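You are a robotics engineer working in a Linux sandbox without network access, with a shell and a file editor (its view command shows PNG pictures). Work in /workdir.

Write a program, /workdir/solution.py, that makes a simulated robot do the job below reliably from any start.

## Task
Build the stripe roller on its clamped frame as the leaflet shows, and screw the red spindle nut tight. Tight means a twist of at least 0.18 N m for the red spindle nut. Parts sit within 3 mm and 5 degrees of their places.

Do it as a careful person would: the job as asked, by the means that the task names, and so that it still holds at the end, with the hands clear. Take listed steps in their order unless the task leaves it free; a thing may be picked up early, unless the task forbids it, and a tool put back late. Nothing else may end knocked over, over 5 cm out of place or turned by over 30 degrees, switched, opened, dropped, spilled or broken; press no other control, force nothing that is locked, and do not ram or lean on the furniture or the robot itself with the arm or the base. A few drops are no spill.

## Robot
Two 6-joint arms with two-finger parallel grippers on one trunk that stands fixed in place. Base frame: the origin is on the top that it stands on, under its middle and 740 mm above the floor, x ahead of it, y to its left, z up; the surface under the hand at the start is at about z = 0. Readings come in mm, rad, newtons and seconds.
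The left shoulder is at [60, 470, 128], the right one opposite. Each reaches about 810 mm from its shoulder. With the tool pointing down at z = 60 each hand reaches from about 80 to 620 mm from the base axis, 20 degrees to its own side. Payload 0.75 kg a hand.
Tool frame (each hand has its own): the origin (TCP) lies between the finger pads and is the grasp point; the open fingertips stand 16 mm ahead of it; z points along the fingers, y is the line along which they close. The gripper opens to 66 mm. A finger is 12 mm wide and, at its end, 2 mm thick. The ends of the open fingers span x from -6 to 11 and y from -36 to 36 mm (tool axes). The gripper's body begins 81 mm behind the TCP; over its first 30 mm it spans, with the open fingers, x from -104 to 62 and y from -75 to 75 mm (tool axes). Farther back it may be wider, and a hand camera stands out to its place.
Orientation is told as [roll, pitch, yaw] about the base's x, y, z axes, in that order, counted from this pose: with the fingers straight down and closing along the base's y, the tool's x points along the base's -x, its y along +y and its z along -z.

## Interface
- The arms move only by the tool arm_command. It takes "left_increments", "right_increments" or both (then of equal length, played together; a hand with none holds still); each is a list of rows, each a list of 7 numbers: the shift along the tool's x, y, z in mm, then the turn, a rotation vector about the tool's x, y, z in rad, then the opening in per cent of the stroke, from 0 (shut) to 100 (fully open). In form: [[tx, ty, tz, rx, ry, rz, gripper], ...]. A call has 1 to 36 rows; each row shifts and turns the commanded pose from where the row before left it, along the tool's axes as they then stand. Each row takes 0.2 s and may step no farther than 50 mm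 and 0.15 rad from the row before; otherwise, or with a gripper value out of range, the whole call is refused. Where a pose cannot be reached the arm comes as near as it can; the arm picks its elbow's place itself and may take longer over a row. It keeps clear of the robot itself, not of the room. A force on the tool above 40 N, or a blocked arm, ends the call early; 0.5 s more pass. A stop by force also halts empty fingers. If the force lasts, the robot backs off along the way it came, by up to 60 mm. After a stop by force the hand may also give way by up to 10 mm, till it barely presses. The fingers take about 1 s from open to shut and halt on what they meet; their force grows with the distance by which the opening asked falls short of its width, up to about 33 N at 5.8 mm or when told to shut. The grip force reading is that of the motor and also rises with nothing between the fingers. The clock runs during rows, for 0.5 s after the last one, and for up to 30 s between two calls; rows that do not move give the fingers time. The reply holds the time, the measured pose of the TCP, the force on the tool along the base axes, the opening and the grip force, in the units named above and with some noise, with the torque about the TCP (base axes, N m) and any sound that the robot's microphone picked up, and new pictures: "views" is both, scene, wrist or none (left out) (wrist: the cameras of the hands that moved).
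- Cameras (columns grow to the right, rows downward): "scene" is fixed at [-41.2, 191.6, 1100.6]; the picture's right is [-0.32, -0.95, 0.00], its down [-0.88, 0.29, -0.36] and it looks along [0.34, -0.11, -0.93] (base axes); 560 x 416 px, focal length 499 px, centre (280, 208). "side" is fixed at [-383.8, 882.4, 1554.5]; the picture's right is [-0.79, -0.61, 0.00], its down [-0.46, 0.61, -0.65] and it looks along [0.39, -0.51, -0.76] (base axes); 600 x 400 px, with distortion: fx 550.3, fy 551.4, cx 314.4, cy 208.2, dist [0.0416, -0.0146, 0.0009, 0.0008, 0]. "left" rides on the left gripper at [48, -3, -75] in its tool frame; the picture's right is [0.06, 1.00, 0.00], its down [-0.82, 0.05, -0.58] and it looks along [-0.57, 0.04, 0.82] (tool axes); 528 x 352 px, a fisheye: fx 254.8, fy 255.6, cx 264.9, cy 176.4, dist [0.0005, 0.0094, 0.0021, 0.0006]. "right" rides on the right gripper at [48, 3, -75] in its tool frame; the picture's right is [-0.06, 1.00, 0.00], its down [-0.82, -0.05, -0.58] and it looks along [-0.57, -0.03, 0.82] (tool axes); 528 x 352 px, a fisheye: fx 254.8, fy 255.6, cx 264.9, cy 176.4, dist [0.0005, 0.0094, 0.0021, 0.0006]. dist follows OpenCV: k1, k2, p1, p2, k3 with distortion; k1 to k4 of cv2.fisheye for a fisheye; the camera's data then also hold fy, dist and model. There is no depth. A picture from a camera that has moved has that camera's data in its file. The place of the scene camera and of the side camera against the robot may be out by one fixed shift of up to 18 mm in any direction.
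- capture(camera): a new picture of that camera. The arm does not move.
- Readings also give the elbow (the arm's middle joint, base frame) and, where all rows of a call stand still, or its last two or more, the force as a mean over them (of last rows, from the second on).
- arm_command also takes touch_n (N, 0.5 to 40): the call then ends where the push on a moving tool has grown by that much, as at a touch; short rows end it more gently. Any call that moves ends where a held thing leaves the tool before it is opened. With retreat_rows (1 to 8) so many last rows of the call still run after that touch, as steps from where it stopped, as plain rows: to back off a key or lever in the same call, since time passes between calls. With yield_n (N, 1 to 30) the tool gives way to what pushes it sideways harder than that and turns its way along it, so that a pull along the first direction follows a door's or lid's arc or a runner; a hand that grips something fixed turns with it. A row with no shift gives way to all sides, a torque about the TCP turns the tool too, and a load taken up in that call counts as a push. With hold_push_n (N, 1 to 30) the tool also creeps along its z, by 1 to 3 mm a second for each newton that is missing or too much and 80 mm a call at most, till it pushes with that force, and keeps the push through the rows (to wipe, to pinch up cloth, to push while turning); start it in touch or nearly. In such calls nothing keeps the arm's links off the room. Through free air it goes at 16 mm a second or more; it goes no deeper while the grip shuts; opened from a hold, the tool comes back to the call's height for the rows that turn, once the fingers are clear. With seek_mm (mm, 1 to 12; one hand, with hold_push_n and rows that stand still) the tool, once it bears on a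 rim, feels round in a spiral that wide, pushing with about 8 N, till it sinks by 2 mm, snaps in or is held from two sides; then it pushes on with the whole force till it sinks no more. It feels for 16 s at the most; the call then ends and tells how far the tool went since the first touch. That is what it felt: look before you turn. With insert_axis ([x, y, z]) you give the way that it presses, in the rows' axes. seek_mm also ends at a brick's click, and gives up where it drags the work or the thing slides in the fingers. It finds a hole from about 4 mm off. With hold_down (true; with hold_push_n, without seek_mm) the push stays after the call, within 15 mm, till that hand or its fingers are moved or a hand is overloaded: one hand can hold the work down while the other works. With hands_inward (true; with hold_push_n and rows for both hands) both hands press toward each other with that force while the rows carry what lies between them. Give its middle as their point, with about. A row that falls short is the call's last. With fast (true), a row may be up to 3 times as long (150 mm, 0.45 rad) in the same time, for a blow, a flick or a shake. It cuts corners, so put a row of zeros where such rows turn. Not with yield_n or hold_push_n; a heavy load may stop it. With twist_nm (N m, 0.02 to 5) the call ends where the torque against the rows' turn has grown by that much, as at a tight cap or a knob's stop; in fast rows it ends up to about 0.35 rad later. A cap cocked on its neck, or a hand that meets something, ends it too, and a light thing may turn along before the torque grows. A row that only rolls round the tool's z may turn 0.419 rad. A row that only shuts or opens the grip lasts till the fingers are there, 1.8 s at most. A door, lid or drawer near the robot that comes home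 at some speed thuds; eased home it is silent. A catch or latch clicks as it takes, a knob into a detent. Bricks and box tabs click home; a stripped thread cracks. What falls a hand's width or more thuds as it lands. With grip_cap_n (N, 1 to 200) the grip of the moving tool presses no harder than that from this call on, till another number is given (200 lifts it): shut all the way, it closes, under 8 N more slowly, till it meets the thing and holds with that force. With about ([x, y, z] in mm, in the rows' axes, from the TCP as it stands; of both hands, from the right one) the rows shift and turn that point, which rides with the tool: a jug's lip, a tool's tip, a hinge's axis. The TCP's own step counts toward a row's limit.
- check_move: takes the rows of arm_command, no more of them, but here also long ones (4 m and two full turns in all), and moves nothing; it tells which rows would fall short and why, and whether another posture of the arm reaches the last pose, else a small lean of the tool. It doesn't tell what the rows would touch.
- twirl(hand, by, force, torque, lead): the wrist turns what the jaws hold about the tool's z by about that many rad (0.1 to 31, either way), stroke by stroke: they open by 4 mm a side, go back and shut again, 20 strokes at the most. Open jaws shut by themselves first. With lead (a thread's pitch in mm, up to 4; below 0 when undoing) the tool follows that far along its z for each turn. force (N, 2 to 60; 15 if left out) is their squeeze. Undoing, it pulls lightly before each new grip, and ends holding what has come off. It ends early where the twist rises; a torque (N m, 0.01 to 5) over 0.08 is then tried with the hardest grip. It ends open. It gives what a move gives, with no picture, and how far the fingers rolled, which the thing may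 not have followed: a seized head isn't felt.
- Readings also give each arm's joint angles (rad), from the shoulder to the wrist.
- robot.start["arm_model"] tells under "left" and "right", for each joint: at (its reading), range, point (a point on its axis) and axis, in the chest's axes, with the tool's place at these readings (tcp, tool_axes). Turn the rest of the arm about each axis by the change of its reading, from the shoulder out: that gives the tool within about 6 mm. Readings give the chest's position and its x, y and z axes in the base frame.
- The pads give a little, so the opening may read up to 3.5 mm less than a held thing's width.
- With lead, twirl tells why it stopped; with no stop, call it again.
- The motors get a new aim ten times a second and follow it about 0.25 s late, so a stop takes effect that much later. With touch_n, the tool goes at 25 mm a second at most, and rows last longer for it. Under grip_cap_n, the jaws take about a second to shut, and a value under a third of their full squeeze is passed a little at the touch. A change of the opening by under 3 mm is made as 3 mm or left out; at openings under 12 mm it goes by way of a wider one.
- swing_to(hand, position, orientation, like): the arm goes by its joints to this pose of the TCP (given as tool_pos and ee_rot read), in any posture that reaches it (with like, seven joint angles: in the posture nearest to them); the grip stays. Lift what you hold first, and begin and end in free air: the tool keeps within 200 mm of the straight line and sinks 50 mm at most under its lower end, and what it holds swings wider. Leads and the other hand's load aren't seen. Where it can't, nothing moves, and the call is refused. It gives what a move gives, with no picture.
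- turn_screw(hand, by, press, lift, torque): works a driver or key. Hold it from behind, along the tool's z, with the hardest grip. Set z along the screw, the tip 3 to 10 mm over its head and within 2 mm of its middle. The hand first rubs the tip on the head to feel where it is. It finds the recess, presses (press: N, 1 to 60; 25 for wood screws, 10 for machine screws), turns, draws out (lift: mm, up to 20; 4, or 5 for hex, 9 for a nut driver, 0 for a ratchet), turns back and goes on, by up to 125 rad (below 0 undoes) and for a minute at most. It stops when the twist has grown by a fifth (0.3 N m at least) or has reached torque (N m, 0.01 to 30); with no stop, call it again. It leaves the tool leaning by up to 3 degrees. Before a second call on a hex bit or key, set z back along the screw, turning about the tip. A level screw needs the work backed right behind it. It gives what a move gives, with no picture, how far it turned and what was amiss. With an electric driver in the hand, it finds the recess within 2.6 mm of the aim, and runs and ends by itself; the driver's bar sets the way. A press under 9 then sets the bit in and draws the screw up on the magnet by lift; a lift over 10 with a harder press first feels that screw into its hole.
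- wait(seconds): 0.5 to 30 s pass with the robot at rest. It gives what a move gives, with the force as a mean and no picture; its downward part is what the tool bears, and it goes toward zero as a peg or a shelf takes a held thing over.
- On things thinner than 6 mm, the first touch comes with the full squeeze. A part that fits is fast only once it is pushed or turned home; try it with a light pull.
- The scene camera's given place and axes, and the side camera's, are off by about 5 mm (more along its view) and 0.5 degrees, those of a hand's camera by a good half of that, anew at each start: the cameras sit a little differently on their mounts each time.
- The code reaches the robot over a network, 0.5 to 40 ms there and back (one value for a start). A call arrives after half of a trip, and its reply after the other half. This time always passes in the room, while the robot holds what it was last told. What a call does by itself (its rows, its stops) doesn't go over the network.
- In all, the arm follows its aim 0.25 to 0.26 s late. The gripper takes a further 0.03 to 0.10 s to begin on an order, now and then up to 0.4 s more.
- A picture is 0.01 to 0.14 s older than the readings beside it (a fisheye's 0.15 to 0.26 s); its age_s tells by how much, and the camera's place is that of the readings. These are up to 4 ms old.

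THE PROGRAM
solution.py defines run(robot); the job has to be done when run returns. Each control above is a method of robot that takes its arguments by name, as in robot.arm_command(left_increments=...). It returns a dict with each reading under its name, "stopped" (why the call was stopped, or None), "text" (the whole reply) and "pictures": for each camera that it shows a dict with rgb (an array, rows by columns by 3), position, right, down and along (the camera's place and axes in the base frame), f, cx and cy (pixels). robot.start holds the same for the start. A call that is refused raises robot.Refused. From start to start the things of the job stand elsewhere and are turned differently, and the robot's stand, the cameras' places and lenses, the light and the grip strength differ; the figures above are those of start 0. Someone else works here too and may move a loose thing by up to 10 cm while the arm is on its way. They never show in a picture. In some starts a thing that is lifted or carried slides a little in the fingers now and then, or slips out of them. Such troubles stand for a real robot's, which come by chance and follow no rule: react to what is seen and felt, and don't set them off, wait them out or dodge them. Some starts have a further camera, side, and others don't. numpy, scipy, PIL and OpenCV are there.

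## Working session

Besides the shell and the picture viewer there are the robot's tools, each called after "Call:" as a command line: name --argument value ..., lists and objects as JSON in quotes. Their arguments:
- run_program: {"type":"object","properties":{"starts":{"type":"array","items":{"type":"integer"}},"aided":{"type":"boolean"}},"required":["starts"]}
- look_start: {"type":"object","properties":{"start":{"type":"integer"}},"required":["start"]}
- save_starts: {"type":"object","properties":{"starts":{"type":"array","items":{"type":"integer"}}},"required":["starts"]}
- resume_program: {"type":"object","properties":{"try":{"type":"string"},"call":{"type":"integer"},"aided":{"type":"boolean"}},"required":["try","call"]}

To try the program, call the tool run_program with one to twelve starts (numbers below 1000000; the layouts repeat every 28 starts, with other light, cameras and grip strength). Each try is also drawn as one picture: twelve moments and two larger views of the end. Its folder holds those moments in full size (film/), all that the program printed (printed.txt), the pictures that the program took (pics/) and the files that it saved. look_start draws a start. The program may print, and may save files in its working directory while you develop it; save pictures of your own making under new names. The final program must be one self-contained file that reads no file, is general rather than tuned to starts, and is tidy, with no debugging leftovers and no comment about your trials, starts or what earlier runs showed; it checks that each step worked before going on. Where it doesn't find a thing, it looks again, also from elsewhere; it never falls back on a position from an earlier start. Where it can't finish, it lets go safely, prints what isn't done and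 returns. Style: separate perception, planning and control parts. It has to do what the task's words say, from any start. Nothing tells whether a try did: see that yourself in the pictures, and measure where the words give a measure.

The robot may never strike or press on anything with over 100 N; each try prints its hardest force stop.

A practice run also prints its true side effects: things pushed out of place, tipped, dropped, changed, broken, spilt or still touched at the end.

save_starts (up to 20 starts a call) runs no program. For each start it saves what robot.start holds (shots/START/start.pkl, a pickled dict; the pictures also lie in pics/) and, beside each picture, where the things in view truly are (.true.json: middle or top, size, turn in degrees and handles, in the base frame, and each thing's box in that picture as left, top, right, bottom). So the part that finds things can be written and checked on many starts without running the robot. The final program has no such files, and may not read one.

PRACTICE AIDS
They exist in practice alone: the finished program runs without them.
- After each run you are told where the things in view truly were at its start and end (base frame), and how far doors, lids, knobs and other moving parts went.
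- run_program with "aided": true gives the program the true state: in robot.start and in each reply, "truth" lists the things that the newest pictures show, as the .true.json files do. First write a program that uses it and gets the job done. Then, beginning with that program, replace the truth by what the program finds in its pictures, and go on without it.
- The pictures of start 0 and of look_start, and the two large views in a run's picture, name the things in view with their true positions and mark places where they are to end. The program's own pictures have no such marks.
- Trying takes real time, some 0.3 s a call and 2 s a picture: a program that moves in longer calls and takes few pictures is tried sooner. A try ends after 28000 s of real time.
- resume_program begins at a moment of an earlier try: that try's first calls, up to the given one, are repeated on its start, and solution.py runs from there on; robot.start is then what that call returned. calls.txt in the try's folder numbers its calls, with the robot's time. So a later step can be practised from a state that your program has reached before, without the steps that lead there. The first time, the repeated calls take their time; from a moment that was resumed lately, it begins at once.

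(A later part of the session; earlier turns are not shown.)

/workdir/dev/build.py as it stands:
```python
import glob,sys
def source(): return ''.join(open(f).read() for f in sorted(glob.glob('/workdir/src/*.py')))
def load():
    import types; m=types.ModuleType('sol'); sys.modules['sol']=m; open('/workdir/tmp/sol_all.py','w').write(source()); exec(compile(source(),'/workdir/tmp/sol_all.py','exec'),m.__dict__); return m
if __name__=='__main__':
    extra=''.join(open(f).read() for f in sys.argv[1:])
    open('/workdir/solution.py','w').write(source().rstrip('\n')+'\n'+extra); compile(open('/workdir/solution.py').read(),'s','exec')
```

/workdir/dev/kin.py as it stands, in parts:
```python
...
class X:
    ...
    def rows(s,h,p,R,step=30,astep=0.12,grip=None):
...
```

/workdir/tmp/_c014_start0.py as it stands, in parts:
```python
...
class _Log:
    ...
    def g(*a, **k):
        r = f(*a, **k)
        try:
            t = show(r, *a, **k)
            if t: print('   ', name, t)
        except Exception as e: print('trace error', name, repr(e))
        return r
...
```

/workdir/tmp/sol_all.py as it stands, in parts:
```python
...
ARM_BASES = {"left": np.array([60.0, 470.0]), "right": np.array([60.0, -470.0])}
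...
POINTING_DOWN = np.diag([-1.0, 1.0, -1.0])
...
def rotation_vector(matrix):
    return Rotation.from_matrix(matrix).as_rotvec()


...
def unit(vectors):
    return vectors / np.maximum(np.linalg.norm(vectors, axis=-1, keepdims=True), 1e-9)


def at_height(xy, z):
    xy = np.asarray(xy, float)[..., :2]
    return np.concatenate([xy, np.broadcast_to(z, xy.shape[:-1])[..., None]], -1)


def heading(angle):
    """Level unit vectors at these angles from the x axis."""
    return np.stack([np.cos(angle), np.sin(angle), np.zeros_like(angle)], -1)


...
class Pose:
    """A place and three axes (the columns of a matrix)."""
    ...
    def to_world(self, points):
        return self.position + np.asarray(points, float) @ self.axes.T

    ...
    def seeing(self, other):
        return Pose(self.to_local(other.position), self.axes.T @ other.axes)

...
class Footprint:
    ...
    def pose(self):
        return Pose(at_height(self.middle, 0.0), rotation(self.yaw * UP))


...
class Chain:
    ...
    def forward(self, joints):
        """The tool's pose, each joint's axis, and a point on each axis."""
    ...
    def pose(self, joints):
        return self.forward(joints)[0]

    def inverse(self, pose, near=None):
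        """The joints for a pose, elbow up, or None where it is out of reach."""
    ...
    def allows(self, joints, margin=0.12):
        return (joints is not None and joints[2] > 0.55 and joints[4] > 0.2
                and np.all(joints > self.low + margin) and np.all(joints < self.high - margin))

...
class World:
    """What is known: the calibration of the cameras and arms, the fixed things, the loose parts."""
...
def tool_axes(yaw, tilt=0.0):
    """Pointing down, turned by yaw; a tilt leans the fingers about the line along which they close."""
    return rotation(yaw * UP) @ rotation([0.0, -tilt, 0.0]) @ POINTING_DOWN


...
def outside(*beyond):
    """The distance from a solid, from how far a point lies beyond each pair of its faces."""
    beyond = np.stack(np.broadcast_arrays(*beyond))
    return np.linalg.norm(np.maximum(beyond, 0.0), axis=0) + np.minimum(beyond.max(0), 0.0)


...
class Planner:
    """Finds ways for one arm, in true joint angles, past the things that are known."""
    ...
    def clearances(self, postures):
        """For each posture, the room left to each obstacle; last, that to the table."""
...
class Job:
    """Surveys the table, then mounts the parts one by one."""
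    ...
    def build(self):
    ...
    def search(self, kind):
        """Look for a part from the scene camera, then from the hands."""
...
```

```bash
cd /workdir; cat > dev/p1.py <<'E'

def run(robot):
    import pickle
    job = Job(robot); h = job.right
    def rows_through(poses, op):
        cur = h.command; rows = []
        for p in poses:
            m = cur.seeing(p); cur = p
            rows.append([*map(float, m.position), *map(float, rotation_vector(m.axes)), op])
        return rows
    out = []
    def probe(xy, axes, via, op=94.0, zs=(200, 150, 100, 80, 60, 50, 40, 35, 30, 25, 20, 15, 10)):
        poses = [Pose(np.array(via), axes)] + [Pose(np.array([*xy, z]), axes) for z in zs]
        try: r = robot.check_move(right_increments=rows_through(poses, op))
        except robot.Refused as e: return 'REF ' + str(e)
        return r['text']
    print(probe((55, -76), tool_axes(-0.244), (250, -150, 250.)))
    print(probe((55, -70), tool_axes(-0.244), (250, -150, 250.)))
    print(probe((55, -86), tool_axes(-0.244), (250, -150, 250.)))
    ax = Rotation.from_euler('xyz', E11).as_matrix() @ POINTING_DOWN
    print(probe((235, -362), ax, (330, -300, 250.), 79.))
E
python3 - <<'E'
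import sys; sys.path.insert(0,'/workdir/dev'); import lg
L=lg.log('015_start11')
print(L[286][2]['text'])
open('/workdir/dev/p1.py','a').write(f"E11={L[285][2]['right_ee_rot']}\n")
E
python3 dev/build.py dev/p1.py
```

```text
t: 562.2
left_tool_pos: [302.3, 467.9, 300.3]
left_ee_rot: [0.014, -0.009, -0.01]
left_ft_force: [-0.5, -0.6, -1.1]
left_wrist_torque: [-0.01, -0.02, 0.04]
left_opening: 65.7
left_finger_force: 0.0
left_joint angles: [0.019, -0.363, 0.0, 1.696, -0.014, 1.799, 0.005]
left_elbow: [9.0, 471.0, 430.1]
right_tool_pos: [235.9, -363.1, 30.8]
right_ee_rot: [-0.098, 0.609, -1.888]
right_ft_force: [-1.7, -6.0, 17.9]
right_wrist_torque: [-0.61, 1.34, 0.6]
right_opening: 51.9
right_finger_force: 0.1
right_joint angles: [-0.047, -0.265, 0.0, 2.761, 0.913, 0.813, 1.107]
right_elbow: [38.9, -469.1, 433.1]
right joints allow a turn about the tool's z of: [0.0, 0.0]
chest position: [0.1, -0.1, 128.0]
chest axes: [[1.0, 0.0, 0.0], [0.0, 1.0, 0.0], [0.0, 0.0, 1.0]]
stops so far: 1, the hardest at 41 N
stopped in row 5 (right hand): the force on the tool passed its limit at 41 N (the readings are from after the stop) (hand on the robot's body); the commanded pose is now the measured one
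```

Call:
resume_program --try "016_start4" --call 1

```text
start 4: the program crashed; ended at 0 s after 0 calls; force stops 0; side effects: none; picture: runs/017_start4/film.png
truly, at the start (base frame, mm): orange end disc middle [53.0, -83.0, 5.0], turned -177.0 degrees; wide yellow ring middle [328.0, -17.0, 13.0], turned -84.0 degrees; short black spacer middle [112.0, -309.0, 5.0], turned -41.0 degrees; narrow blue ring middle [384.0, 83.0, 7.0], turned 20.0 degrees; long white spacer middle [391.0, -179.0, 10.0], turned 151.0 degrees; narrow blue ring middle [200.0, -181.0, 7.0], turned -178.0 degrees; short black spacer middle [158.0, 147.0, 5.0], turned 90.0 degrees; wide yellow ring middle [363.0, -280.0, 13.0], turned 96.0 degrees; orange end disc middle [214.0, -417.0, 5.0], turned 176.0 degrees; red spindle nut middle [66.0, 48.0, 8.0], turned 1.0 degrees; stencil frame middle [263.0, 510.0, 22.0], turned -90.0 degrees; blank stencil middle [382.0, 510.0, 8.0], turned -89.0 degrees; letter stencil middle [385.0, 441.0, 8.0], turned -88.0 degrees; blue clamp bar middle [177.0, 510.0, 6.0], turned -90.0 degrees; letter stencil middle [382.0, 372.0, 8.0], turned -92.0 degrees; letter stencil middle [385.0, 579.0, 8.0], turned -92.0 degrees
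truly, at the end (base frame, mm): orange end disc middle [53.0, -83.0, 5.0], turned -177.0 degrees; wide yellow ring middle [328.0, -17.0, 13.0], turned -84.0 degrees; short black spacer middle [112.0, -309.0, 5.0], turned -41.0 degrees; narrow blue ring middle [384.0, 83.0, 7.0], turned 20.0 degrees; long white spacer middle [391.0, -179.0, 10.0], turned 151.0 degrees; narrow blue ring middle [200.0, -181.0, 7.0], turned -178.0 degrees; short black spacer middle [158.0, 147.0, 5.0], turned 90.0 degrees; wide yellow ring middle [363.0, -280.0, 13.0], turned 96.0 degrees; orange end disc middle [214.0, -417.0, 5.0], turned 176.0 degrees; red spindle nut middle [66.0, 48.0, 8.0], turned 1.0 degrees; stencil frame middle [263.0, 510.0, 22.0], turned -90.0 degrees; blank stencil middle [382.0, 510.0, 8.0], turned -89.0 degrees; letter stencil middle [385.0, 441.0, 8.0], turned -88.0 degrees; blue clamp bar middle [177.0, 510.0, 6.0], turned -90.0 degrees; letter stencil middle [382.0, 372.0, 8.0], turned -92.0 degrees; letter stencil middle [385.0, 579.0, 8.0], turned -92.0 degrees
Traceback (most recent call last):
  File "solution.py", line 1875, in run
    job = Job(robot); h = job.right
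  File "solution.py", line 1491, in __init__
    self.world = World(robot.start)
                 ~~~~~^^^^^^^^^^^^^
  File "solution.py", line 863, in __init__
    self.arms = {side: ArmModel(start, side) for side in ("left", "right")}
                       ~~~~~~~~^^^^^^^^^^^^^
  File "solution.py", line 772, in __init__
    super().__init__(read_pose(start, side).seeing(told_place(start["pictures"][side])), 2.5, 0.006)
                                                              ~~~~~~~~~~~~~~~~~^^^^^^
KeyError: 'left'
```

Call:
run_program --starts '[4]' --aided true

```text
start 4: the program ran to its end; ended at 0 s after 4 calls; force stops 0; side effects: none; picture: runs/018_start4/film.png
truly, at the start (base frame, mm): orange end disc middle [53.0, -83.0, 5.0], turned -177.0 degrees; wide yellow ring middle [328.0, -17.0, 13.0], turned -84.0 degrees; short black spacer middle [112.0, -309.0, 5.0], turned -41.0 degrees; narrow blue ring middle [384.0, 83.0, 7.0], turned 20.0 degrees; long white spacer middle [391.0, -179.0, 10.0], turned 151.0 degrees; narrow blue ring middle [200.0, -181.0, 7.0], turned -178.0 degrees; short black spacer middle [158.0, 147.0, 5.0], turned 90.0 degrees; wide yellow ring middle [363.0, -280.0, 13.0], turned 96.0 degrees; orange end disc middle [214.0, -417.0, 5.0], turned 176.0 degrees; red spindle nut middle [66.0, 48.0, 8.0], turned 1.0 degrees; stencil frame middle [263.0, 510.0, 22.0], turned -90.0 degrees; blank stencil middle [382.0, 510.0, 8.0], turned -89.0 degrees; letter stencil middle [385.0, 441.0, 8.0], turned -88.0 degrees; blue clamp bar middle [177.0, 510.0, 6.0], turned -90.0 degrees; letter stencil middle [382.0, 372.0, 8.0], turned -92.0 degrees; letter stencil middle [385.0, 579.0, 8.0],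 turned -92.0 degrees
truly, at the end (base frame, mm): orange end disc middle [53.0, -83.0, 5.0], turned -177.0 degrees; wide yellow ring middle [328.0, -17.0, 13.0], turned -84.0 degrees; short black spacer middle [112.0, -309.0, 5.0], turned -41.0 degrees; narrow blue ring middle [384.0, 83.0, 7.0], turned 20.0 degrees; long white spacer middle [391.0, -179.0, 10.0], turned 151.0 degrees; narrow blue ring middle [200.0, -181.0, 7.0], turned -178.0 degrees; short black spacer middle [158.0, 147.0, 5.0], turned 90.0 degrees; wide yellow ring middle [363.0, -280.0, 13.0], turned 96.0 degrees; orange end disc middle [214.0, -417.0, 5.0], turned 176.0 degrees; red spindle nut middle [66.0, 48.0, 8.0], turned 1.0 degrees; stencil frame middle [263.0, 510.0, 22.0], turned -90.0 degrees; blank stencil middle [382.0, 510.0, 8.0], turned -89.0 degrees; letter stencil middle [385.0, 441.0, 8.0], turned -88.0 degrees; blue clamp bar middle [177.0, 510.0, 6.0], turned -90.0 degrees; letter stencil middle [382.0, 372.0, 8.0], turned -92.0 degrees; letter stencil middle [385.0, 579.0, 8.0], turned -92.0 degrees
every row is in reach
every row is in reach
every row is in reach
right hand would fall short: row 13, 14 (row 13: the arm would meet the robot's body; short by 5.0 mm and 0.0 rad; no clear posture reaches the last pose from here; it does with the tool turned by [0.07, 0.209, 0.157] rad about the base axes)
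```

```bash
cd /workdir; cat > dev/p1.py <<'E'

def run(robot):
    import pickle, re
    job = Job(robot)
    out = []
    def probe(side, axes, centre, bearing, r0, r1, z, op, tag):
        h = job.hands[side]
        rs = np.linspace(r0, r1, 33)
        pts = [at_height(centre + r * heading(bearing)[:2], z) for r in rs]
        first = Pose(at_height(pts[0], 200.0), axes)
        j = h.chain.inverse(first)
        if not h.chain.allows(j): return
        mid = h.chain.pose(0.5 * (j + h.joints))
        poses = [mid, first] + [Pose(p, axes) for p in pts]
        cur = h.command; rows = []
        for p in poses:
            m = cur.seeing(p); cur = p
            rows.append([*map(float, m.position), *map(float, rotation_vector(m.axes)), op])
        try: t = robot.check_move(**{side + '_increments': rows})['text']
        except robot.Refused as e: t = 'REF ' + str(e)
        out.append(dict(side=side, axes=axes, pts=pts, op=op, text=t, tag=tag))
    for bearing in np.radians([-90, -60, -30, 0]):
        for yaw in np.radians(np.arange(-180, 180, 20)):
            probe('right', tool_axes(yaw), np.zeros(2), bearing, 170, 42, 16, 94., 'post')
    for bearing in np.radians([-60, -20]):
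        for yaw in np.radians(np.arange(-180, 180, 30)):
            for tilt in (-0.55, 0.55):
                probe('right', tool_axes(yaw, tilt), np.zeros(2), bearing, 190, 42, 16, 94., 'postlean')
    for bearing in np.radians([0, 45, 80]):
        for yaw in np.radians(np.arange(-180, 180, 20)):
            for tilt in (0, -0.55, 0.55, -0.3, 0.3):
                probe('right', tool_axes(yaw, tilt), ARM_BASES['right'], bearing, 280, 110, 16, 94., 'base')
    pickle.dump((robot.start['arm_model'], out), open('probe.pkl', 'wb'))
    print(len(out))
E
python3 dev/build.py dev/p1.py
```

```text
(no output)
```

Call:
run_program --starts '[4]' --aided true

```text
start 4: the program ran to its end; ended at 8 s after 365 calls; force stops 0; side effects: none; picture: runs/019_start4/film.png
truly, at the start (base frame, mm): orange end disc middle [53.0, -83.0, 5.0], turned -177.0 degrees; wide yellow ring middle [328.0, -17.0, 13.0], turned -84.0 degrees; short black spacer middle [112.0, -309.0, 5.0], turned -41.0 degrees; narrow blue ring middle [384.0, 83.0, 7.0], turned 20.0 degrees; long white spacer middle [391.0, -179.0, 10.0], turned 151.0 degrees; narrow blue ring middle [200.0, -181.0, 7.0], turned -178.0 degrees; short black spacer middle [158.0, 147.0, 5.0], turned 90.0 degrees; wide yellow ring middle [363.0, -280.0, 13.0], turned 96.0 degrees; orange end disc middle [214.0, -417.0, 5.0], turned 176.0 degrees; red spindle nut middle [66.0, 48.0, 8.0], turned 1.0 degrees; stencil frame middle [263.0, 510.0, 22.0], turned -90.0 degrees; blank stencil middle [382.0, 510.0, 8.0], turned -89.0 degrees; letter stencil middle [385.0, 441.0, 8.0], turned -88.0 degrees; blue clamp bar middle [177.0, 510.0, 6.0], turned -90.0 degrees; letter stencil middle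 [382.0, 372.0, 8.0], turned -92.0 degrees; letter stencil middle [385.0, 579.0, 8.0], turned -92.0 degrees
truly, at the end (base frame, mm): orange end disc middle [53.0, -83.0, 5.0], turned -177.0 degrees; wide yellow ring middle [328.0, -17.0, 13.0], turned -84.0 degrees; short black spacer middle [112.0, -309.0, 5.0], turned -41.0 degrees; narrow blue ring middle [384.0, 83.0, 7.0], turned 20.0 degrees; long white spacer middle [391.0, -179.0, 10.0], turned 151.0 degrees; narrow blue ring middle [200.0, -181.0, 7.0], turned -178.0 degrees; short black spacer middle [158.0, 147.0, 5.0], turned 90.0 degrees; wide yellow ring middle [363.0, -280.0, 13.0], turned 96.0 degrees; orange end disc middle [214.0, -417.0, 5.0], turned 176.0 degrees; red spindle nut middle [66.0, 48.0, 8.0], turned 1.0 degrees; stencil frame middle [263.0, 510.0, 22.0], turned -90.0 degrees; blank stencil middle [382.0, 510.0, 8.0], turned -89.0 degrees; letter stencil middle [385.0, 441.0, 8.0], turned -88.0 degrees; blue clamp bar middle [177.0, 510.0, 6.0], turned -90.0 degrees; letter stencil middle [382.0, 372.0, 8.0], turned -92.0 degrees; letter stencil middle [385.0, 579.0, 8.0], turned -92.0 degrees
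365
```

```bash
cd /workdir; cat > dev/t_guard.py <<'E'
import sys,pickle,re,numpy as np; sys.path.insert(0,'/workdir/dev'); import build; S=build.load()
np.set_printoptions(precision=1,suppress=True,linewidth=200)
st=pickle.load(open('/workdir/shots/4/start.pkl','rb')); w=S.World(st)
am,out=pickle.load(open('/workdir/runs/019_start4/probe.pkl','rb'))
def boundary():
  for o in out:
    t=o['text']; m=re.search(r'row (\d+)[^(]*\(row (\d+): ([^;]*)',t)
    if not m: yield o,None,t[:30]; continue
    yield o,int(m.group(2))-3,m.group(3)
if __name__=='__main__':
  for o,i,why in boundary():
    ax=o['axes']; yaw=np.degrees(np.arctan2(-ax[0,1],ax[1,1])); tilt=np.arccos(-ax[2,2])*np.sign(ax[2,0])
    if i is None or i<1: 
        continue
    pl=S.Planner(w,'right',62); p=o['pts'][i]; j=pl.chain.inverse(S.Pose(p,ax))
    if j is None: continue
    c=pl.clearances([j])[0]
    if 'body' in why: print(o['tag'],f'yaw {yaw:.0f} t {tilt:.2f}',p[:2],f"r {np.linalg.norm(p[:2]-(S.ARM_BASES['right'] if o['tag']=='base' else 0)):.0f}",'rooms',c[[1,2,4,6]],'j',np.round(j,2).tolist(),pl.chain.allows(j))
E
python3 dev/t_guard.py | grep -v "^base" | cut -c1-130; python3 - <<'E'
import sys; sys.path.insert(0,'/workdir/dev'); import t_guard as g, collections
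print(collections.Counter((o['tag'],why,None if i is None else i<1) for o,i,why in g.boundary()))
print(g.w.arms['right'].chain.low,g.w.arms['right'].chain.high)
E
```

```text
post yaw -180 t 0.00 [   0. -102.] r 102 rooms [  5.8  -4.1 210.2 192.4] j [1.73, 0.27, 1.97, -0.0, 0.9, -1.41] True
post yaw -160 t 0.00 [   0. -106.] r 106 rooms [  8.2  -2.8 207.2 191.2] j [1.73, 0.26, 1.98, -0.0, 0.9, -1.76] True
post yaw -140 t 0.00 [  0. -98.] r 98 rooms [  5.6   1.9 217.3 193.6] j [1.73, 0.28, 1.95, -0.0, 0.91, -2.11] True
post yaw -120 t 0.00 [  0. -82.] r 82 rooms [  2.1   1.4 214.  192.1] j [1.72, 0.32, 1.89, -0.0, 0.93, -2.47] True
post yaw -100 t 0.00 [  0. -82.] r 82 rooms [ 15.2 -12.7 202.7 192.1] j [1.72, 0.32, 1.89, -0.0, 0.93, -2.81] True
post yaw -60 t 0.00 [  0. -78.] r 78 rooms [ -1.1  -1.7 206.9 191.6] j [1.72, 0.33, 1.87, 0.0, 0.94, 2.77] True
post yaw -40 t 0.00 [  0. -98.] r 98 rooms [  5.6   1.9 202.  193.6] j [1.73, 0.28, 1.95, 0.0, 0.91, 2.43] True
post yaw -20 t 0.00 [   0. -106.] r 106 rooms [  8.2  -2.8 209.2 191.2] j [1.73, 0.26, 1.98, 0.0, 0.9, 2.08] True
post yaw -0 t 0.00 [   0. -102.] r 102 rooms [  5.8  -4.1 210.8 192.4] j [1.73, 0.27, 1.97, 0.0, 0.9, 1.73] True
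post yaw 20 t 0.00 [   0. -106.] r 106 rooms [ 11.5  -2.3 206.  191.2] j [1.73, 0.26, 1.98, 0.0, 0.9, 1.38] True
post yaw 40 t 0.00 [   0. -102.] r 102 rooms [ 14.8   6.3 208.1 192.4] j [1.73, 0.27, 1.97, 0.0, 0.9, 1.03] True
post yaw 60 t 0.00 [  0. -82.] r 82 rooms [  9.7 -26.6 232.9 192.1] j [1.72, 0.32, 1.89, 0.0, 0.94, 0.68] True
post yaw 80 t 0.00 [   0. -122.] r 122 rooms [ 56.  -24.1 201.6 186.6] j [1.74, 0.22, 2.05, 0.0, 0.88, 0.34] True
post yaw 100 t 0.00 [   0. -130.] r 130 rooms [ 62.5 -16.1 190.9 183.4] j [1.75, 0.2, 2.08, -0.0, 0.86, -0.0] True
post yaw 120 t 0.00 [   0. -110.] r 110 rooms [ 32.3 -16.2 212.8 190. ] j [1.74, 0.25, 2.0, -0.0, 0.89, -0.36] True
post yaw 140 t 0.00 [  0. -98.] r 98 rooms [ 12.1   2.8 216.6 193.6] j [1.73, 0.28, 1.95, -0.0, 0.91, -0.71] True
post yaw 160 t 0.00 [   0. -106.] r 106 rooms [ 11.5  -2.3 204.2 191.2] j [1.73, 0.26, 1.98, -0.0, 0.9, -1.06] True
post yaw -180 t 0.00 [ 51.  -88.3] r 102 rooms [ 11.1  -1.4 220.1 193.3] j [1.59, 0.29, 1.93, -0.0, 0.92, -1.55] True
post yaw -160 t 0.00 [ 51.  -88.3] r 102 rooms [  5.9  -7.3 219.2 193.3] j [1.59, 0.29, 1.93, -0.0, 0.92, -1.9] True
post yaw -140 t 0.00 [ 51.  -88.3] r 102 rooms [  4.6  -7.4 216.7 193.3] j [1.59, 0.29, 1.93, -0.0, 0.92, -2.25] True
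post yaw -120 t 0.00 [ 51.  -88.3] r 102 rooms [  6.   -2.2 199.1 193.3] j [1.59, 0.29, 1.93, -0.0, 0.92, -2.59] True
post yaw -80 t 0.00 [ 37.  -64.1] r 74 rooms [  1.9 -13.3 213.6 190.6] j [1.63, 0.36, 1.82, 0.0, 0.96, 3.02] False
post yaw -60 t 0.00 [ 43.  -74.5] r 86 rooms [ 25.4 -11.  209.2 191.7] j [1.61, 0.33, 1.87, 0.0, 0.94, 2.66] True
post yaw -40 t 0.00 [ 41. -71.] r 82 rooms [  8.5  -6.7 227.9 191.3] j [1.62, 0.34, 1.86, 0.0, 0.95, 2.32] True
post yaw -20 t 0.00 [ 43.  -74.5] r 86 rooms [ -0.2   0.9 232.7 191.7] j [1.61, 0.33, 1.87, 0.0, 0.94, 1.96] True
post yaw -0 t 0.00 [ 51.  -88.3] r 102 rooms [  6.   -2.2 220.1 193.3] j [1.59, 0.29, 1.93, 0.0, 0.92, 1.59] True
post yaw 20 t 0.00 [ 53.  -91.8] r 106 rooms [  8.5  -3.4 213.6 193.7] j [1.59, 0.28, 1.95, 0.0, 0.91, 1.24] True
post yaw 40 t 0.00 [ 51.  -88.3] r 102 rooms [  5.9  -7.3 218.1 193.3] j [1.59, 0.29, 1.93, 0.0, 0.92, 0.89] True
post yaw 60 t 0.00 [ 53.  -91.8] r 106 rooms [ 13.9   2.4 222.6 193.7] j [1.59, 0.28, 1.95, 0.0, 0.91, 0.54] True
post yaw 80 t 0.00 [ 45.  -77.9] r 90 rooms [ 10.5 -10.6 236.  192.1] j [1.61, 0.32, 1.89, 0.0, 0.94, 0.21] True
post yaw 100 t 0.00 [ 49.  -84.9] r 98 rooms [ 28.9 -37.8 228.7 192.9] j [1.6, 0.3, 1.92, -0.0, 0.92, -0.15] True
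post yaw 120 t 0.00 [  61.  -105.7] r 122 rooms [ 63.3 -20.3 209.5 189.8] j [1.57, 0.25, 2.0, -0.0, 0.89, -0.53] True
post yaw 140 t 0.00 [  59.  -102.2] r 118 rooms [ 46.  -22.4 204.8 190.9] j [1.57, 0.26, 1.99, -0.0, 0.9, -0.87] True
post yaw 160 t 0.00 [ 43.  -74.5] r 86 rooms [  6.9 -11.6 230.5 191.7] j [1.61, 0.33, 1.87, -0.0, 0.94, -1.18] True
post yaw -180 t 0.00 [ 71. -41.] r 82 rooms [  9.7 -26.6 263.8 188.3] j [1.55, 0.42, 1.72, -0.0, 1.0, -1.6] True
post yaw -160 t 0.00 [ 84.9 -49. ] r 98 rooms [ 12.1   2.8 256.8 189. ] j [1.51, 0.4, 1.76, -0.0, 0.99, -1.98] True
post yaw -140 t 0.00 [ 91.8 -53. ] r 106 rooms [ 11.5  -2.3 243.  189.4] j [1.49, 0.39, 1.77, -0.0, 0.98, -2.35] True
post yaw -120 t 0.00 [ 88.3 -51. ] r 102 rooms [  5.8  -4.1 229.8 189.2] j [1.5, 0.39, 1.76, -0.0, 0.98, -2.69] True
post yaw -80 t 0.00 [ 84.9 -49. ] r 98 rooms [  5.6   1.9 227.3 189. ] j [1.51, 0.4, 1.76, 0.0, 0.99, 2.91] True
post yaw -60 t 0.00 [ 67.5 -39. ] r 78 rooms [ -1.1  -1.7 242.5 188.1] j [1.55, 0.43, 1.71, 0.0, 1.0, 2.6] True
post yaw -40 t 0.00 [ 67.5 -39. ] r 78 rooms [ 11.8 -16.5 260.2 188.1] j [1.55, 0.43, 1.71, 0.0, 1.0, 2.25] True
post yaw -20 t 0.00 [ 71. -41.] r 82 rooms [ 15.2 -12.7 262.9 188.3] j [1.55, 0.42, 1.72, 0.0, 1.0, 1.89] True
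post yaw -0 t 0.00 [ 64.1 -37. ] r 74 rooms [ -3.9  -4.6 267.7 188. ] j [1.56, 0.43, 1.7, 0.0, 1.01, 1.56] True
post yaw 20 t 0.00 [ 81.4 -47. ] r 94 rooms [  2.   -1.5 257.7 188.8] j [1.52, 0.4, 1.75, 0.0, 0.99, 1.17] True
post yaw 40 t 0.00 [ 91.8 -53. ] r 106 rooms [  8.2  -2.8 255.4 189.4] j [1.49, 0.39, 1.77, 0.0, 0.98, 0.8] True
post yaw 60 t 0.00 [ 88.3 -51. ] r 102 rooms [  5.8  -4.1 266.2 189.2] j [1.5, 0.39, 1.76, 0.0, 0.98, 0.45] True
post yaw 80 t 0.00 [ 91.8 -53. ] r 106 rooms [ 11.5  -2.3 259.5 189.4] j [1.49, 0.39, 1.77, 0.0, 0.98, 0.1] True
post yaw 100 t 0.00 [ 84.9 -49. ] r 98 rooms [ 12.1   2.8 264.1 189. ] j [1.51, 0.4, 1.76, -0.0, 0.99, -0.23] True
post yaw 120 t 0.00 [ 67.5 -39. ] r 78 rooms [  6.3 -26.3 274.4 188.1] j [1.55, 0.43, 1.71, -0.0, 1.01, -0.54] True
post yaw 140 t 0.00 [ 98.7 -57. ] r 114 rooms [ 49.5 -32.1 249.8 189.7] j [1.48, 0.38, 1.79, -0.0, 0.97, -0.97] True
post yaw 160 t 0.00 [102.2 -59. ] r 118 rooms [ 52.9 -28.1 247.5 189.9] j [1.47, 0.38, 1.79, -0.0, 0.97, -1.32] True
post yaw -180 t 0.00 [114.   0.] r 114 rooms [ 56.5 -27.6 304.5 184.7] j [1.46, 0.55, 1.5, -0.0, 1.09, -1.69] True
post yaw -160 t 0.00 [102.   0.] r 102 rooms [ 32.2 -35.3 304.5 184.8] j [1.48, 0.54, 1.51, -0.0, 1.09, -2.01] True
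post yaw -140 t 0.00 [86.  0.] r 86 rooms [  6.9 -11.6 292.2 184.9] j [1.52, 0.54, 1.51, -0.0, 1.09, -2.32] True
post yaw -120 t 0.00 [102.   0.] r 102 rooms [ 11.1  -1.4 276.5 184.8] j [1.48, 0.54, 1.51, -0.0, 1.09, -2.71] True
post yaw -80 t 0.00 [102.   0.] r 102 rooms [  4.6  -7.4 273.3 184.8] j [1.48, 0.54, 1.51, 0.0, 1.09, 2.88] True
post yaw -60 t 0.00 [102.   0.] r 102 rooms [  6.   -2.2 282.8 184.8] j [1.48, 0.54, 1.51, 0.0, 1.09, 2.53] True
post yaw -40 t 0.00 [86.  0.] r 86 rooms [ -0.2   0.9 299.1 184.9] j [1.52, 0.54, 1.51, 0.0, 1.09, 2.21] True
post yaw -20 t 0.00 [78.  0.] r 78 rooms [  5.1 -10.1 301.8 184.9] j [1.53, 0.54, 1.52, 0.0, 1.09, 1.88] True
post yaw -0 t 0.00 [82.  0.] r 82 rooms [ 21.9 -15.  302.6 184.9] j [1.52, 0.54, 1.52, 0.0, 1.09, 1.52] True
post yaw 20 t 0.00 [78.  0.] r 78 rooms [  5.1 -10.1 302.  184.9] j [1.53, 0.54, 1.52, 0.0, 1.09, 1.18] True
post yaw 40 t 0.00 [86.  0.] r 86 rooms [ -0.2   0.8 306.9 184.9] j [1.52, 0.54, 1.51, 0.0, 1.09, 0.82] True
post yaw 60 t 0.00 [102.   0.] r 102 rooms [  6.   -2.2 309.  184.8] j [1.48, 0.54, 1.51, 0.0, 1.09, 0.43] True
post yaw 80 t 0.00 [102.   0.] r 102 rooms [  4.6  -7.4 309.  184.8] j [1.48, 0.54, 1.51, 0.0, 1.09, 0.08] True
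post yaw 100 t 0.00 [102.   0.] r 102 rooms [  5.9  -7.3 309.  184.8] j [1.48, 0.54, 1.51, -0.0, 1.09, -0.26] True
post yaw 120 t 0.00 [102.   0.] r 102 rooms [ 11.1  -1.4 309.  184.8] j [1.48, 0.54, 1.51, -0.0, 1.09, -0.61] True
post yaw 140 t 0.00 [90.  0.] r 90 rooms [ 10.5 -10.6 305.4 184.9] j [1.51, 0.54, 1.51, -0.0, 1.09, -0.94] True
post yaw 160 t 0.00 [106.   0.] r 106 rooms [ 35.6 -32.4 303.1 184.8] j [1.47, 0.54, 1.51, -0.0, 1.09, -1.32] True
postlean yaw -180 t 0.55 [  60.3 -104.5] r 121 rooms [ 11.8  -3.5 202.7 190.8] j [1.85, 0.35, 1.96, -0.61, 1.08, -0.93] True
postlean yaw -180 t -0.55 [ 44.1 -76.4] r 88 rooms [  3.9  10.6 226.3 188.7] j [1.35, 0.41, 1.86, 0.61, 1.09, -2.14] True
postlean yaw -150 t 0.55 [ 51.1 -88.4] r 102 rooms [  5.3   9.1 191.9 178.8] j [1.86, 0.26, 2.11, -0.79, 0.8, -1.23] True
postlean yaw -150 t -0.55 [ 51.1 -88.4] r 102 rooms [  5.4   9.7 235.  185.7] j [1.39, 0.51, 1.69, 0.42, 1.35, -2.46] True
postlean yaw -120 t 0.55 [ 44.1 -76.4] r 88 rooms [ -0.8  14.  154.8 162.9] j [1.79, 0.18, 2.24, -0.92, 0.46, -1.61] True
postlean yaw -120 t -0.55 [  60.3 -104.5] r 121 rooms [  5.8  -3.4 237.1 184.5] j [1.46, 0.55, 1.6, 0.21, 1.5, -2.8] True
postlean yaw -60 t 0.55 [ 21.  -36.4] r 42 rooms [ -9.7  -4.2 185.3 178.5] j [1.53, 0.26, 2.11, 0.8, 0.4, 1.89] True
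postlean yaw -60 t -0.55 [  62.6 -108.5] r 125 rooms [ 16.7 -45.9 232.9 184.8] j [1.68, 0.54, 1.62, -0.21, 1.49, 2.8] True
postlean yaw -30 t 0.55 [ 30.3 -52.4] r 61 rooms [-13.4   7.6 220.3 188.3] j [1.41, 0.33, 2.0, 0.78, 0.77, 1.36] True
postlean yaw -30 t -0.55 [ 55.7 -96.5] r 111 rooms [  2.8 -16.6 228.4 186.1] j [1.79, 0.49, 1.71, -0.41, 1.35, 2.49] True
postlean yaw -0 t 0.55 [ 44.1 -76.4] r 88 rooms [ -0.8  14.  226.4 188.7] j [1.35, 0.41, 1.86, 0.61, 1.09, 1.0] True
postlean yaw -0 t -0.55 [  62.6 -108.5] r 125 rooms [  8.7   0.5 198.6 190. ] j [1.85, 0.34, 1.98, -0.61, 1.07, 2.21] True
postlean yaw 30 t 0.55 [ 51.1 -88.4] r 102 rooms [  5.3   9.1 231.4 185.7] j [1.39, 0.51, 1.69, 0.42, 1.35, 0.68] True
postlean yaw 30 t -0.55 [ 51.1 -88.4] r 102 rooms [  5.4   9.7 191.4 178.8] j [1.86, 0.26, 2.11, -0.79, 0.8, 1.91] True
postlean yaw 60 t 0.55 [  60.3 -104.5] r 121 rooms [ 11.8  -3.5 231.7 184.5] j [1.46, 0.56, 1.6, 0.21, 1.5, 0.34] True
postlean yaw 60 t -0.55 [ 44.1 -76.4] r 88 rooms [  3.9  10.6 199.  162.9] j [1.79, 0.18, 2.24, -0.91, 0.46, 1.53] True
postlean yaw 90 t 0.55 [  67.3 -116.5] r 134 rooms [ 10.7  -2.3 234.5 184.6] j [1.55, 0.55, 1.6, -0.01, 1.54, -0.01] True
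postlean yaw 90 t -0.55 [ 30.3 -52.4] r 61 rooms [ -7.5 -17.8 216.1 164.7] j [1.67, 0.19, 2.22, -0.27, 0.18, 0.35] False
postlean yaw 120 t -0.55 [ 21.  -36.4] r 42 rooms [ -5.5 -28.1 241.3 178.5] j [1.53, 0.26, 2.11, 0.79, 0.4, -1.25] True
postlean yaw 150 t 0.55 [  74.2 -128.5] r 148 rooms [ 11.8   2.3 192.2 188.9] j [1.76, 0.4, 1.87, -0.43, 1.28, -0.65] True
postlean yaw 150 t -0.55 [ 30.3 -52.4] r 61 rooms [ -7.5 -17.8 223.4 188.3] j [1.41, 0.33, 2.0, 0.78, 0.77, -1.78] True
postlean yaw -180 t 0.55 [165.5 -60.2] r 176 rooms [ 10.9  -1.3 241.2 188.1] j [1.57, 0.43, 1.83, -0.67, 1.0, -1.17] True
postlean yaw -180 t -0.55 [ 48.2 -17.5] r 51 rooms [ -9.2 -25.3 282.8 184.4] j [1.37, 0.56, 1.59, 0.59, 1.18, -2.05] True
postlean yaw -150 t 0.55 [117.7 -42.8] r 125 rooms [ 14.2  -7.9 224.5 190.2] j [1.66, 0.34, 1.98, -0.79, 0.73, -1.43] True
postlean yaw -150 t -0.55 [ 69.9 -25.4] r 74 rooms [ -5.5  -4.3 287.8 182.4] j [1.37, 0.7, 1.34, 0.4, 1.5, -2.4] True
postlean yaw -120 t 0.55 [100.3 -36.5] r 107 rooms [  5.2   1.5 185.1 178.4] j [1.61, 0.26, 2.11, -0.8, 0.4, -1.9] True
postlean yaw -90 t 0.55 [ 87.3 -31.8] r 93 rooms [  1.2  11.5 179.2 174.3] j [1.49, 0.24, 2.15, 0.21, 0.21, 2.87] True
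postlean yaw -60 t 0.55 [ 65.5 -23.9] r 70 rooms [-10.7  10.3 202.4 185.1] j [1.41, 0.3, 2.04, 0.8, 0.48, 1.8] True
postlean yaw -60 t -0.55 [113.4 -41.3] r 121 rooms [  4.6 -14.8 282.  182.1] j [1.57, 0.74, 1.26, -0.27, 1.63, 2.66] True
postlean yaw -30 t 0.55 [ 43.8 -15.9] r 47 rooms [-12.1   0.5 258.2 188.2] j [1.39, 0.42, 1.84, 0.73, 0.83, 1.41] True
postlean yaw -30 t -0.55 [113.4 -41.3] r 121 rooms [ 16.7 -40.  280.9 183.3] j [1.65, 0.62, 1.48, -0.45, 1.4, 2.33] True
postlean yaw -0 t 0.55 [ 52.5 -19.1] r 56 rooms [-11.3   9.7 281.9 184.4] j [1.36, 0.56, 1.59, 0.58, 1.19, 1.08] True
postlean yaw -0 t -0.55 [104.7 -38.1] r 111 rooms [  6.6 -25.8 260.2 186.1] j [1.71, 0.49, 1.71, -0.62, 1.11, 2.04] True
postlean yaw 30 t 0.55 [ 74.2 -27. ] r 79 rooms [ -6.2  13.9 288.1 182.4] j [1.36, 0.69, 1.34, 0.4, 1.5, 0.73] True
postlean yaw 30 t -0.55 [117.7 -42.8] r 125 rooms [  6.7  -8.3 233.9 190.2] j [1.66, 0.34, 1.98, -0.78, 0.73, 1.71] True
postlean yaw 60 t -0.55 [100.3 -36.5] r 107 rooms [  3.2   1.8 241.4 178.4] j [1.61, 0.26, 2.11, -0.79, 0.4, 1.24] True
postlean yaw 90 t -0.55 [ 87.3 -31.8] r 93 rooms [  3.1  17.  236.1 174.3] j [1.49, 0.24, 2.15, 0.21, 0.21, -0.27] True
postlean yaw 120 t 0.55 [117.7 -42.8] r 125 rooms [ 16.   -9.5 282.7 182.2] j [1.56, 0.73, 1.27, -0.27, 1.63, -0.48] True
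postlean yaw 120 t -0.55 [ 65.5 -23.9] r 70 rooms [ -4.9  -9.2 249.  185.1] j [1.41, 0.3, 2.04, 0.79, 0.48, -1.34] True
postlean yaw 150 t 0.55 [174.2 -63.4] r 185 rooms [ 10.3  -4.9 265.3 184.5] j [1.52, 0.56, 1.6, -0.51, 1.3, -0.88] True
postlean yaw 150 t -0.55 [ 43.8 -15.9] r 47 rooms [ -7.2 -27.1 258.3 188.2] j [1.39, 0.42, 1.84, 0.73, 0.83, -1.73] True
Counter({('base', "the arm would meet the robot's body", False): 253, ('post', "the arm would meet the robot's body", False): 68, ('postlean', "the arm would meet the robot's body", False): 41, ('postlean', 'joint 6 at its end (1 is at the shoulder)', False): 1, ('postlean', "the arm would meet the robot's body", True): 1, ('base', 'every row is in reach', None): 1})
[-3.1 -1.8  0.  -3.1 -1.8 -3.1] [3.1 1.2 3.1 3.1 2.2 3.1]
```

```bash
cd /workdir; python3 - <<'E'
import sys; sys.path.insert(0,'/workdir/dev'); import t_guard as g, numpy as np
S=g.S; rows=[]
for o,i,why in g.boundary():
    if o['tag']!='base' or i is None or i<1: continue
    ax=o['axes']; yaw=np.degrees(np.arctan2(-ax[0,1],ax[1,1])); tilt=np.arcsin(ax[2,0])
    pl=S.Planner(g.w,'right',62); p=o['pts'][i]; j=pl.chain.inverse(S.Pose(p,ax))
    if j is None or not pl.chain.allows(j): continue
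    c=pl.clearances([j])[0]; d=p[:2]-S.ARM_BASES['right']
    rows.append((min(c[4],c[6]),c[4],c[6],np.degrees(np.arctan2(d[1],d[0])),yaw,tilt,np.linalg.norm(d),j))
rows.sort(key=lambda r:-r[0])
print(len(rows),np.percentile([r[0] for r in rows],[0,10,25,50,75,90,100]))
for r in rows[:45]: print('room %.0f (%.0f %.0f) bear %.0f yaw %.0f tilt %.2f r %.0f'%r[:7],np.round(r[7],2).tolist())
print([ (round(r[3]),round(r[4]),round(r[6]),round(r[0])) for r in sorted(rows,key=lambda r:(round(r[3]),r[4])) if abs(r[5])<.01])
E
```

```text
240 [-28.5  -0.1   9.5  21.5  26.9  31.3  44.3]
room 44 (48 44) bear 45 yaw 60 tilt -0.30 r 195 [0.67, -0.41, 2.8, 0.23, 0.48, -0.57]
room 41 (52 41) bear 45 yaw 40 tilt -0.30 r 195 [0.82, -0.42, 2.81, -0.08, 0.46, 0.19]
room 38 (38 40) bear 45 yaw 160 tilt 0.55 r 200 [1.33, -0.15, 2.69, -0.78, 0.84, -0.86]
room 38 (41 38) bear 45 yaw -80 tilt 0.55 r 206 [0.25, -0.2, 2.74, 0.86, 0.76, 0.96]
room 37 (37 39) bear 45 yaw -60 tilt 0.30 r 190 [0.47, -0.24, 2.67, 0.43, 0.78, 1.19]
room 37 (38 37) bear 0 yaw -20 tilt -0.30 r 184 [0.16, -0.45, 2.83, -0.29, 0.51, 0.74]
room 37 (38 37) bear 80 yaw 60 tilt -0.30 r 184 [1.55, -0.45, 2.83, -0.29, 0.51, 0.74]
room 37 (38 37) bear 0 yaw 20 tilt -0.30 r 184 [-0.16, -0.45, 2.83, 0.29, 0.51, -0.74]
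room 36 (37 36) bear 80 yaw -160 tilt 0.55 r 200 [1.94, -0.18, 2.72, -0.82, 0.8, -0.91]
room 36 (37 36) bear 0 yaw -120 tilt 0.55 r 200 [-0.55, -0.18, 2.72, 0.82, 0.8, 0.9]
room 34 (37 34) bear 45 yaw 160 tilt 0.30 r 190 [1.1, -0.27, 2.7, -0.46, 0.73, -1.35]
room 34 (34 39) bear 45 yaw 120 tilt -0.30 r 190 [0.47, -0.24, 2.67, 0.43, 0.78, -1.95]
room 34 (34 37) bear 45 yaw 100 tilt -0.55 r 206 [0.25, -0.2, 2.74, 0.86, 0.76, -2.18]
room 34 (34 34) bear 45 yaw -0 tilt -0.55 r 206 [1.3, -0.26, 2.8, -0.94, 0.67, 2.07]
room 33 (33 40) bear 45 yaw -60 tilt 0.55 r 190 [0.23, -0.13, 2.66, 0.69, 0.91, 0.76]
room 33 (33 38) bear 80 yaw -180 tilt 0.30 r 184 [1.72, -0.24, 2.67, -0.42, 0.8, -1.12]
room 33 (33 38) bear 0 yaw -100 tilt 0.30 r 184 [-0.32, -0.24, 2.67, 0.42, 0.8, 1.12]
room 33 (33 34) bear 45 yaw -20 tilt -0.30 r 190 [1.1, -0.27, 2.7, -0.45, 0.73, 1.79]
room 32 (39 32) bear 45 yaw -80 tilt 0.30 r 190 [0.48, -0.31, 2.73, 0.46, 0.68, 1.52]
room 32 (57 32) bear 80 yaw -120 tilt 0.30 r 237 [1.51, -0.24, 2.67, -0.3, 0.46, -2.43]
room 32 (57 32) bear 0 yaw -160 tilt 0.30 r 238 [-0.11, -0.24, 2.67, 0.3, 0.46, 2.43]
room 32 (32 35) bear 45 yaw -80 tilt 0.00 r 174 [0.79, -0.31, 2.68, 0.0, 0.77, 2.18]
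room 32 (33 32) bear 45 yaw 100 tilt -0.30 r 190 [0.48, -0.31, 2.73, 0.46, 0.68, -1.62]
room 32 (34 32) bear 80 yaw 100 tilt -0.30 r 179 [1.23, -0.47, 2.84, 0.29, 0.53, -0.75]
room 31 (53 31) bear 80 yaw -140 tilt 0.30 r 206 [1.63, -0.3, 2.72, -0.45, 0.58, -1.86]
room 31 (31 35) bear 0 yaw 60 tilt -0.55 r 200 [-0.55, -0.18, 2.72, 0.81, 0.8, -2.24]
room 31 (31 38) bear 0 yaw 80 tilt -0.30 r 184 [-0.32, -0.24, 2.67, 0.42, 0.8, -2.02]
room 31 (31 40) bear 45 yaw -120 tilt 0.55 r 264 [0.62, -0.21, 2.75, 1.19, 0.24, 1.6]
room 30 (33 30) bear 0 yaw 120 tilt 0.55 r 195 [0.56, -0.2, 2.74, -0.81, 0.81, -0.9]
room 30 (30 38) bear 80 yaw -180 tilt 0.55 r 184 [1.95, -0.11, 2.65, -0.65, 0.94, -0.72]
room 30 (30 38) bear 0 yaw 100 tilt 0.55 r 184 [0.55, -0.11, 2.65, -0.65, 0.94, -0.72]
room 30 (30 38) bear 0 yaw -100 tilt 0.55 r 184 [-0.55, -0.11, 2.65, 0.65, 0.94, 0.71]
room 30 (30 39) bear 0 yaw -160 tilt 0.55 r 259 [-0.22, -0.21, 2.75, 1.18, 0.31, 1.48]
room 30 (30 39) bear 80 yaw -120 tilt 0.55 r 259 [1.62, -0.21, 2.75, -1.18, 0.31, -1.49]
room 30 (30 39) bear 0 yaw 160 tilt 0.55 r 259 [0.22, -0.21, 2.75, -1.18, 0.31, -1.49]
room 30 (30 30) bear 45 yaw 20 tilt -0.30 r 174 [0.99, -0.48, 2.85, -0.34, 0.56, 0.91]
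room 30 (30 34) bear 45 yaw 140 tilt 0.30 r 179 [1.11, -0.24, 2.67, -0.4, 0.83, -1.04]
room 30 (30 35) bear 45 yaw -180 tilt 0.55 r 206 [1.3, -0.26, 2.8, -0.94, 0.67, -1.07]
room 30 (50 30) bear 0 yaw -0 tilt -0.30 r 184 [-0.0, -0.47, 2.84, 0.0, 0.47, -0.0]
room 30 (50 30) bear 80 yaw 80 tilt -0.30 r 184 [1.4, -0.47, 2.84, 0.0, 0.47, -0.0]
room 29 (29 40) bear 45 yaw 120 tilt -0.55 r 190 [0.23, -0.13, 2.66, 0.69, 0.91, -2.38]
room 29 (29 33) bear 0 yaw 100 tilt 0.30 r 179 [0.33, -0.25, 2.68, -0.42, 0.81, -1.11]
room 29 (29 30) bear 45 yaw 160 tilt 0.00 r 174 [0.79, -0.31, 2.68, -0.0, 0.77, -2.01]
room 29 (56 29) bear 45 yaw -120 tilt 0.30 r 238 [0.7, -0.25, 2.67, 0.24, 0.44, 2.59]
room 29 (29 34) bear 45 yaw -20 tilt -0.55 r 195 [1.35, -0.17, 2.71, -0.77, 0.84, 2.29]
[(0, -160, 152, -26), (0, -140, 163, 4), (0, -120, 163, 21), (0, -100, 163, 17), (0, -80, 163, 16), (0, -60, 168, 21), (0, -40, 163, 23), (0, -20, 147, 19), (0, 0, 131, -2), (0, 20, 147, 19), (0, 40, 163, 23), (0, 60, 163, 17), (0, 80, 163, 16), (0, 100, 163, 17), (0, 120, 168, 26), (0, 140, 163, 4), (0, 160, 158, -21), (45, -180, 168, 16), (45, -160, 153, -22), (45, -120, 153, -29), (45, -100, 153, -11), (45, -80, 174, 32), (45, -60, 174, 27), (45, -40, 168, 21), (45, -20, 174, 25), (45, 0, 168, 26), (45, 20, 153, 21), (45, 40, 137, 4), (45, 60, 137, 7), (45, 80, 158, 21), (45, 100, 174, 27), (45, 120, 174, 25), (45, 140, 168, 21), (45, 160, 174, 29), (80, -180, 174, 26), (80, -160, 158, 17), (80, -140, 158, 0), (80, -120, 158, -21), (80, -80, 152, -26), (80, -60, 163, 4), (80, -40, 168, 26), (80, -20, 168, 22), (80, 0, 168, 20), (80, 20, 158, 13), (80, 40, 158, 19), (80, 60, 152, 24), (80, 80, 152, 19), (80, 100, 147, 19), (80, 120, 163, 23), (80, 140, 168, 21), (80, 160, 174, 25)]
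```

```bash
cd /workdir; cat > dev/t_guardfit.py <<'E'
import sys; sys.path.insert(0,'/workdir/dev'); import t_guard as g, numpy as np
from scipy.optimize import least_squares, differential_evolution
S=g.S; D=[]
pl=S.Planner(g.w,'right',62); B=S.ARM_BASES['right']
for o,i,why in g.boundary():
    if o['tag']!='base' or i is None or i<1: continue
    ax=o['axes']; p=0.5*(o['pts'][i]+o['pts'][i-1]); j=pl.chain.inverse(S.Pose(p,ax))
    if j is None or not pl.chain.allows(j): continue
    tool,axes,pts=pl.chain.forward(j)
    D.append((j,tool.to_world(pl.balls[:,:3]),axes,pts,p))
R=pl.balls[:,3]
C=np.array([d[1] for d in D])-[*B,0]; J=np.array([d[0] for d in D])
out=np.array([S.unit(np.cross(d[2][1],S.UP)) for d in D]); out*=np.sign((out*C.mean(1)).sum(1))[:,None]; side=np.cross(S.UP,out)
U=(C*out[:,None]).sum(-1); V=(C*side[:,None]).sum(-1); Z=C[...,2]
def rooms(x):
    h1,z1,c1,u2,v2,z2=x
    a=S.outside(np.abs(C[...,0])-h1+c1,np.abs(C[...,1])-h1+c1,Z-z1+c1)-c1-R
    b=S.outside(np.abs(U)-u2,np.abs(V)-v2,Z-z2)-R
    return np.minimum(a,b)
def show(f,bounds):
    r=differential_evolution(lambda x:np.abs(f(x).min(1)).mean(),bounds,seed=1,maxiter=60,tol=1e-3)
    e=f(r.x).min(1); print(r.x,np.percentile(e,[0,5,25,50,75,95,100])); return r.x,e
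x,e=show(rooms,[(40,110),(20,150),(0,60),(20,100),(20,100),(100,260)])
for k in np.argsort(-e)[:12]: print(round(e[k]),np.round(J[k],2).tolist(),rooms(x)[k].argmin(),pl.balls[rooms(x)[k].argmin()])
for k in np.argsort(e)[:8]: print(round(e[k]),np.round(J[k],2).tolist(),rooms(x)[k].argmin(),pl.balls[rooms(x)[k].argmin()])
rr=np.hypot(C[...,0],C[...,1])
show(lambda x:np.minimum(S.outside(rr-x[0],Z-x[1]),S.outside(rr-x[2],Z-x[3]))-R,[(60,130),(20,150),(30,100),(100,300)])
E
python3 dev/t_guardfit.py
```

```text
[ 88.9  81.1  27.  100.   38.8 100. ] [-15.  -11.8  -3.    0.    3.6   9.2  12.7]
13 [-0.19, -0.19, 2.62, 0.17, 0.98, -2.75] 10 [-12.  46. -46.  14.]
13 [0.19, -0.19, 2.62, -0.17, 0.98, 2.75] 24 [-12. -46. -46.  14.]
13 [1.59, -0.19, 2.62, -0.17, 0.98, 2.75] 24 [-12. -46. -46.  14.]
12 [0.41, -0.03, 2.55, -0.35, 1.11, 2.74] 24 [-12. -46. -46.  14.]
12 [1.81, -0.03, 2.55, -0.35, 1.11, 2.74] 24 [-12. -46. -46.  14.]
12 [-0.41, -0.03, 2.55, 0.35, 1.11, -2.74] 10 [-12.  46. -46.  14.]
12 [0.3, -0.02, 2.54, -0.23, 1.15, 2.89] 14 [  1.  -32.5  13.    3. ]
12 [1.69, -0.02, 2.54, -0.23, 1.15, 2.89] 14 [  1.  -32.5  13.    3. ]
12 [-0.3, -0.02, 2.54, 0.23, 1.15, -2.89] 0 [ 1.  32.5 13.   3. ]
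10 [0.58, -0.18, 2.61, 0.2, 0.97, -2.7] 10 [-12.  46. -46.  14.]
9 [-0.19, -0.17, 2.6, 0.17, 0.98, 0.39] 25 [ 22. -46. -46.  14.]
9 [1.89, -0.06, 2.58, -0.49, 1.04, 2.59] 24 [-12. -46. -46.  14.]
-15 [-0.0, -0.47, 2.8, -0.0, 0.81, -0.0] 38 [ 54.   0. -82.  13.]
-15 [0.79, -0.45, 2.79, 0.0, 0.8, 0.09] 38 [ 54.   0. -82.  13.]
-15 [0.79, -0.45, 2.79, -0.0, 0.8, -0.26] 38 [ 54.   0. -82.  13.]
-14 [-0.0, -0.4, 2.76, 0.0, 0.79, 0.35] 38 [ 54.   0. -82.  13.]
-14 [-0.0, -0.4, 2.76, -0.0, 0.79, -0.35] 38 [ 54.   0. -82.  13.]
-14 [1.4, -0.4, 2.76, -0.0, 0.79, -0.35] 38 [ 54.   0. -82.  13.]
-14 [0.58, -0.31, 2.73, 0.42, 0.55, 1.98] 40 [ -87.  -14. -112.   28.]
-14 [0.93, -0.26, 2.8, 0.99, 0.61, 1.14] 40 [ -87.  -14. -112.   28.]
[107.   85.8  46.  119.1] [-18.6 -10.9  -2.9   0.1   3.8   7.9  11.9]
```

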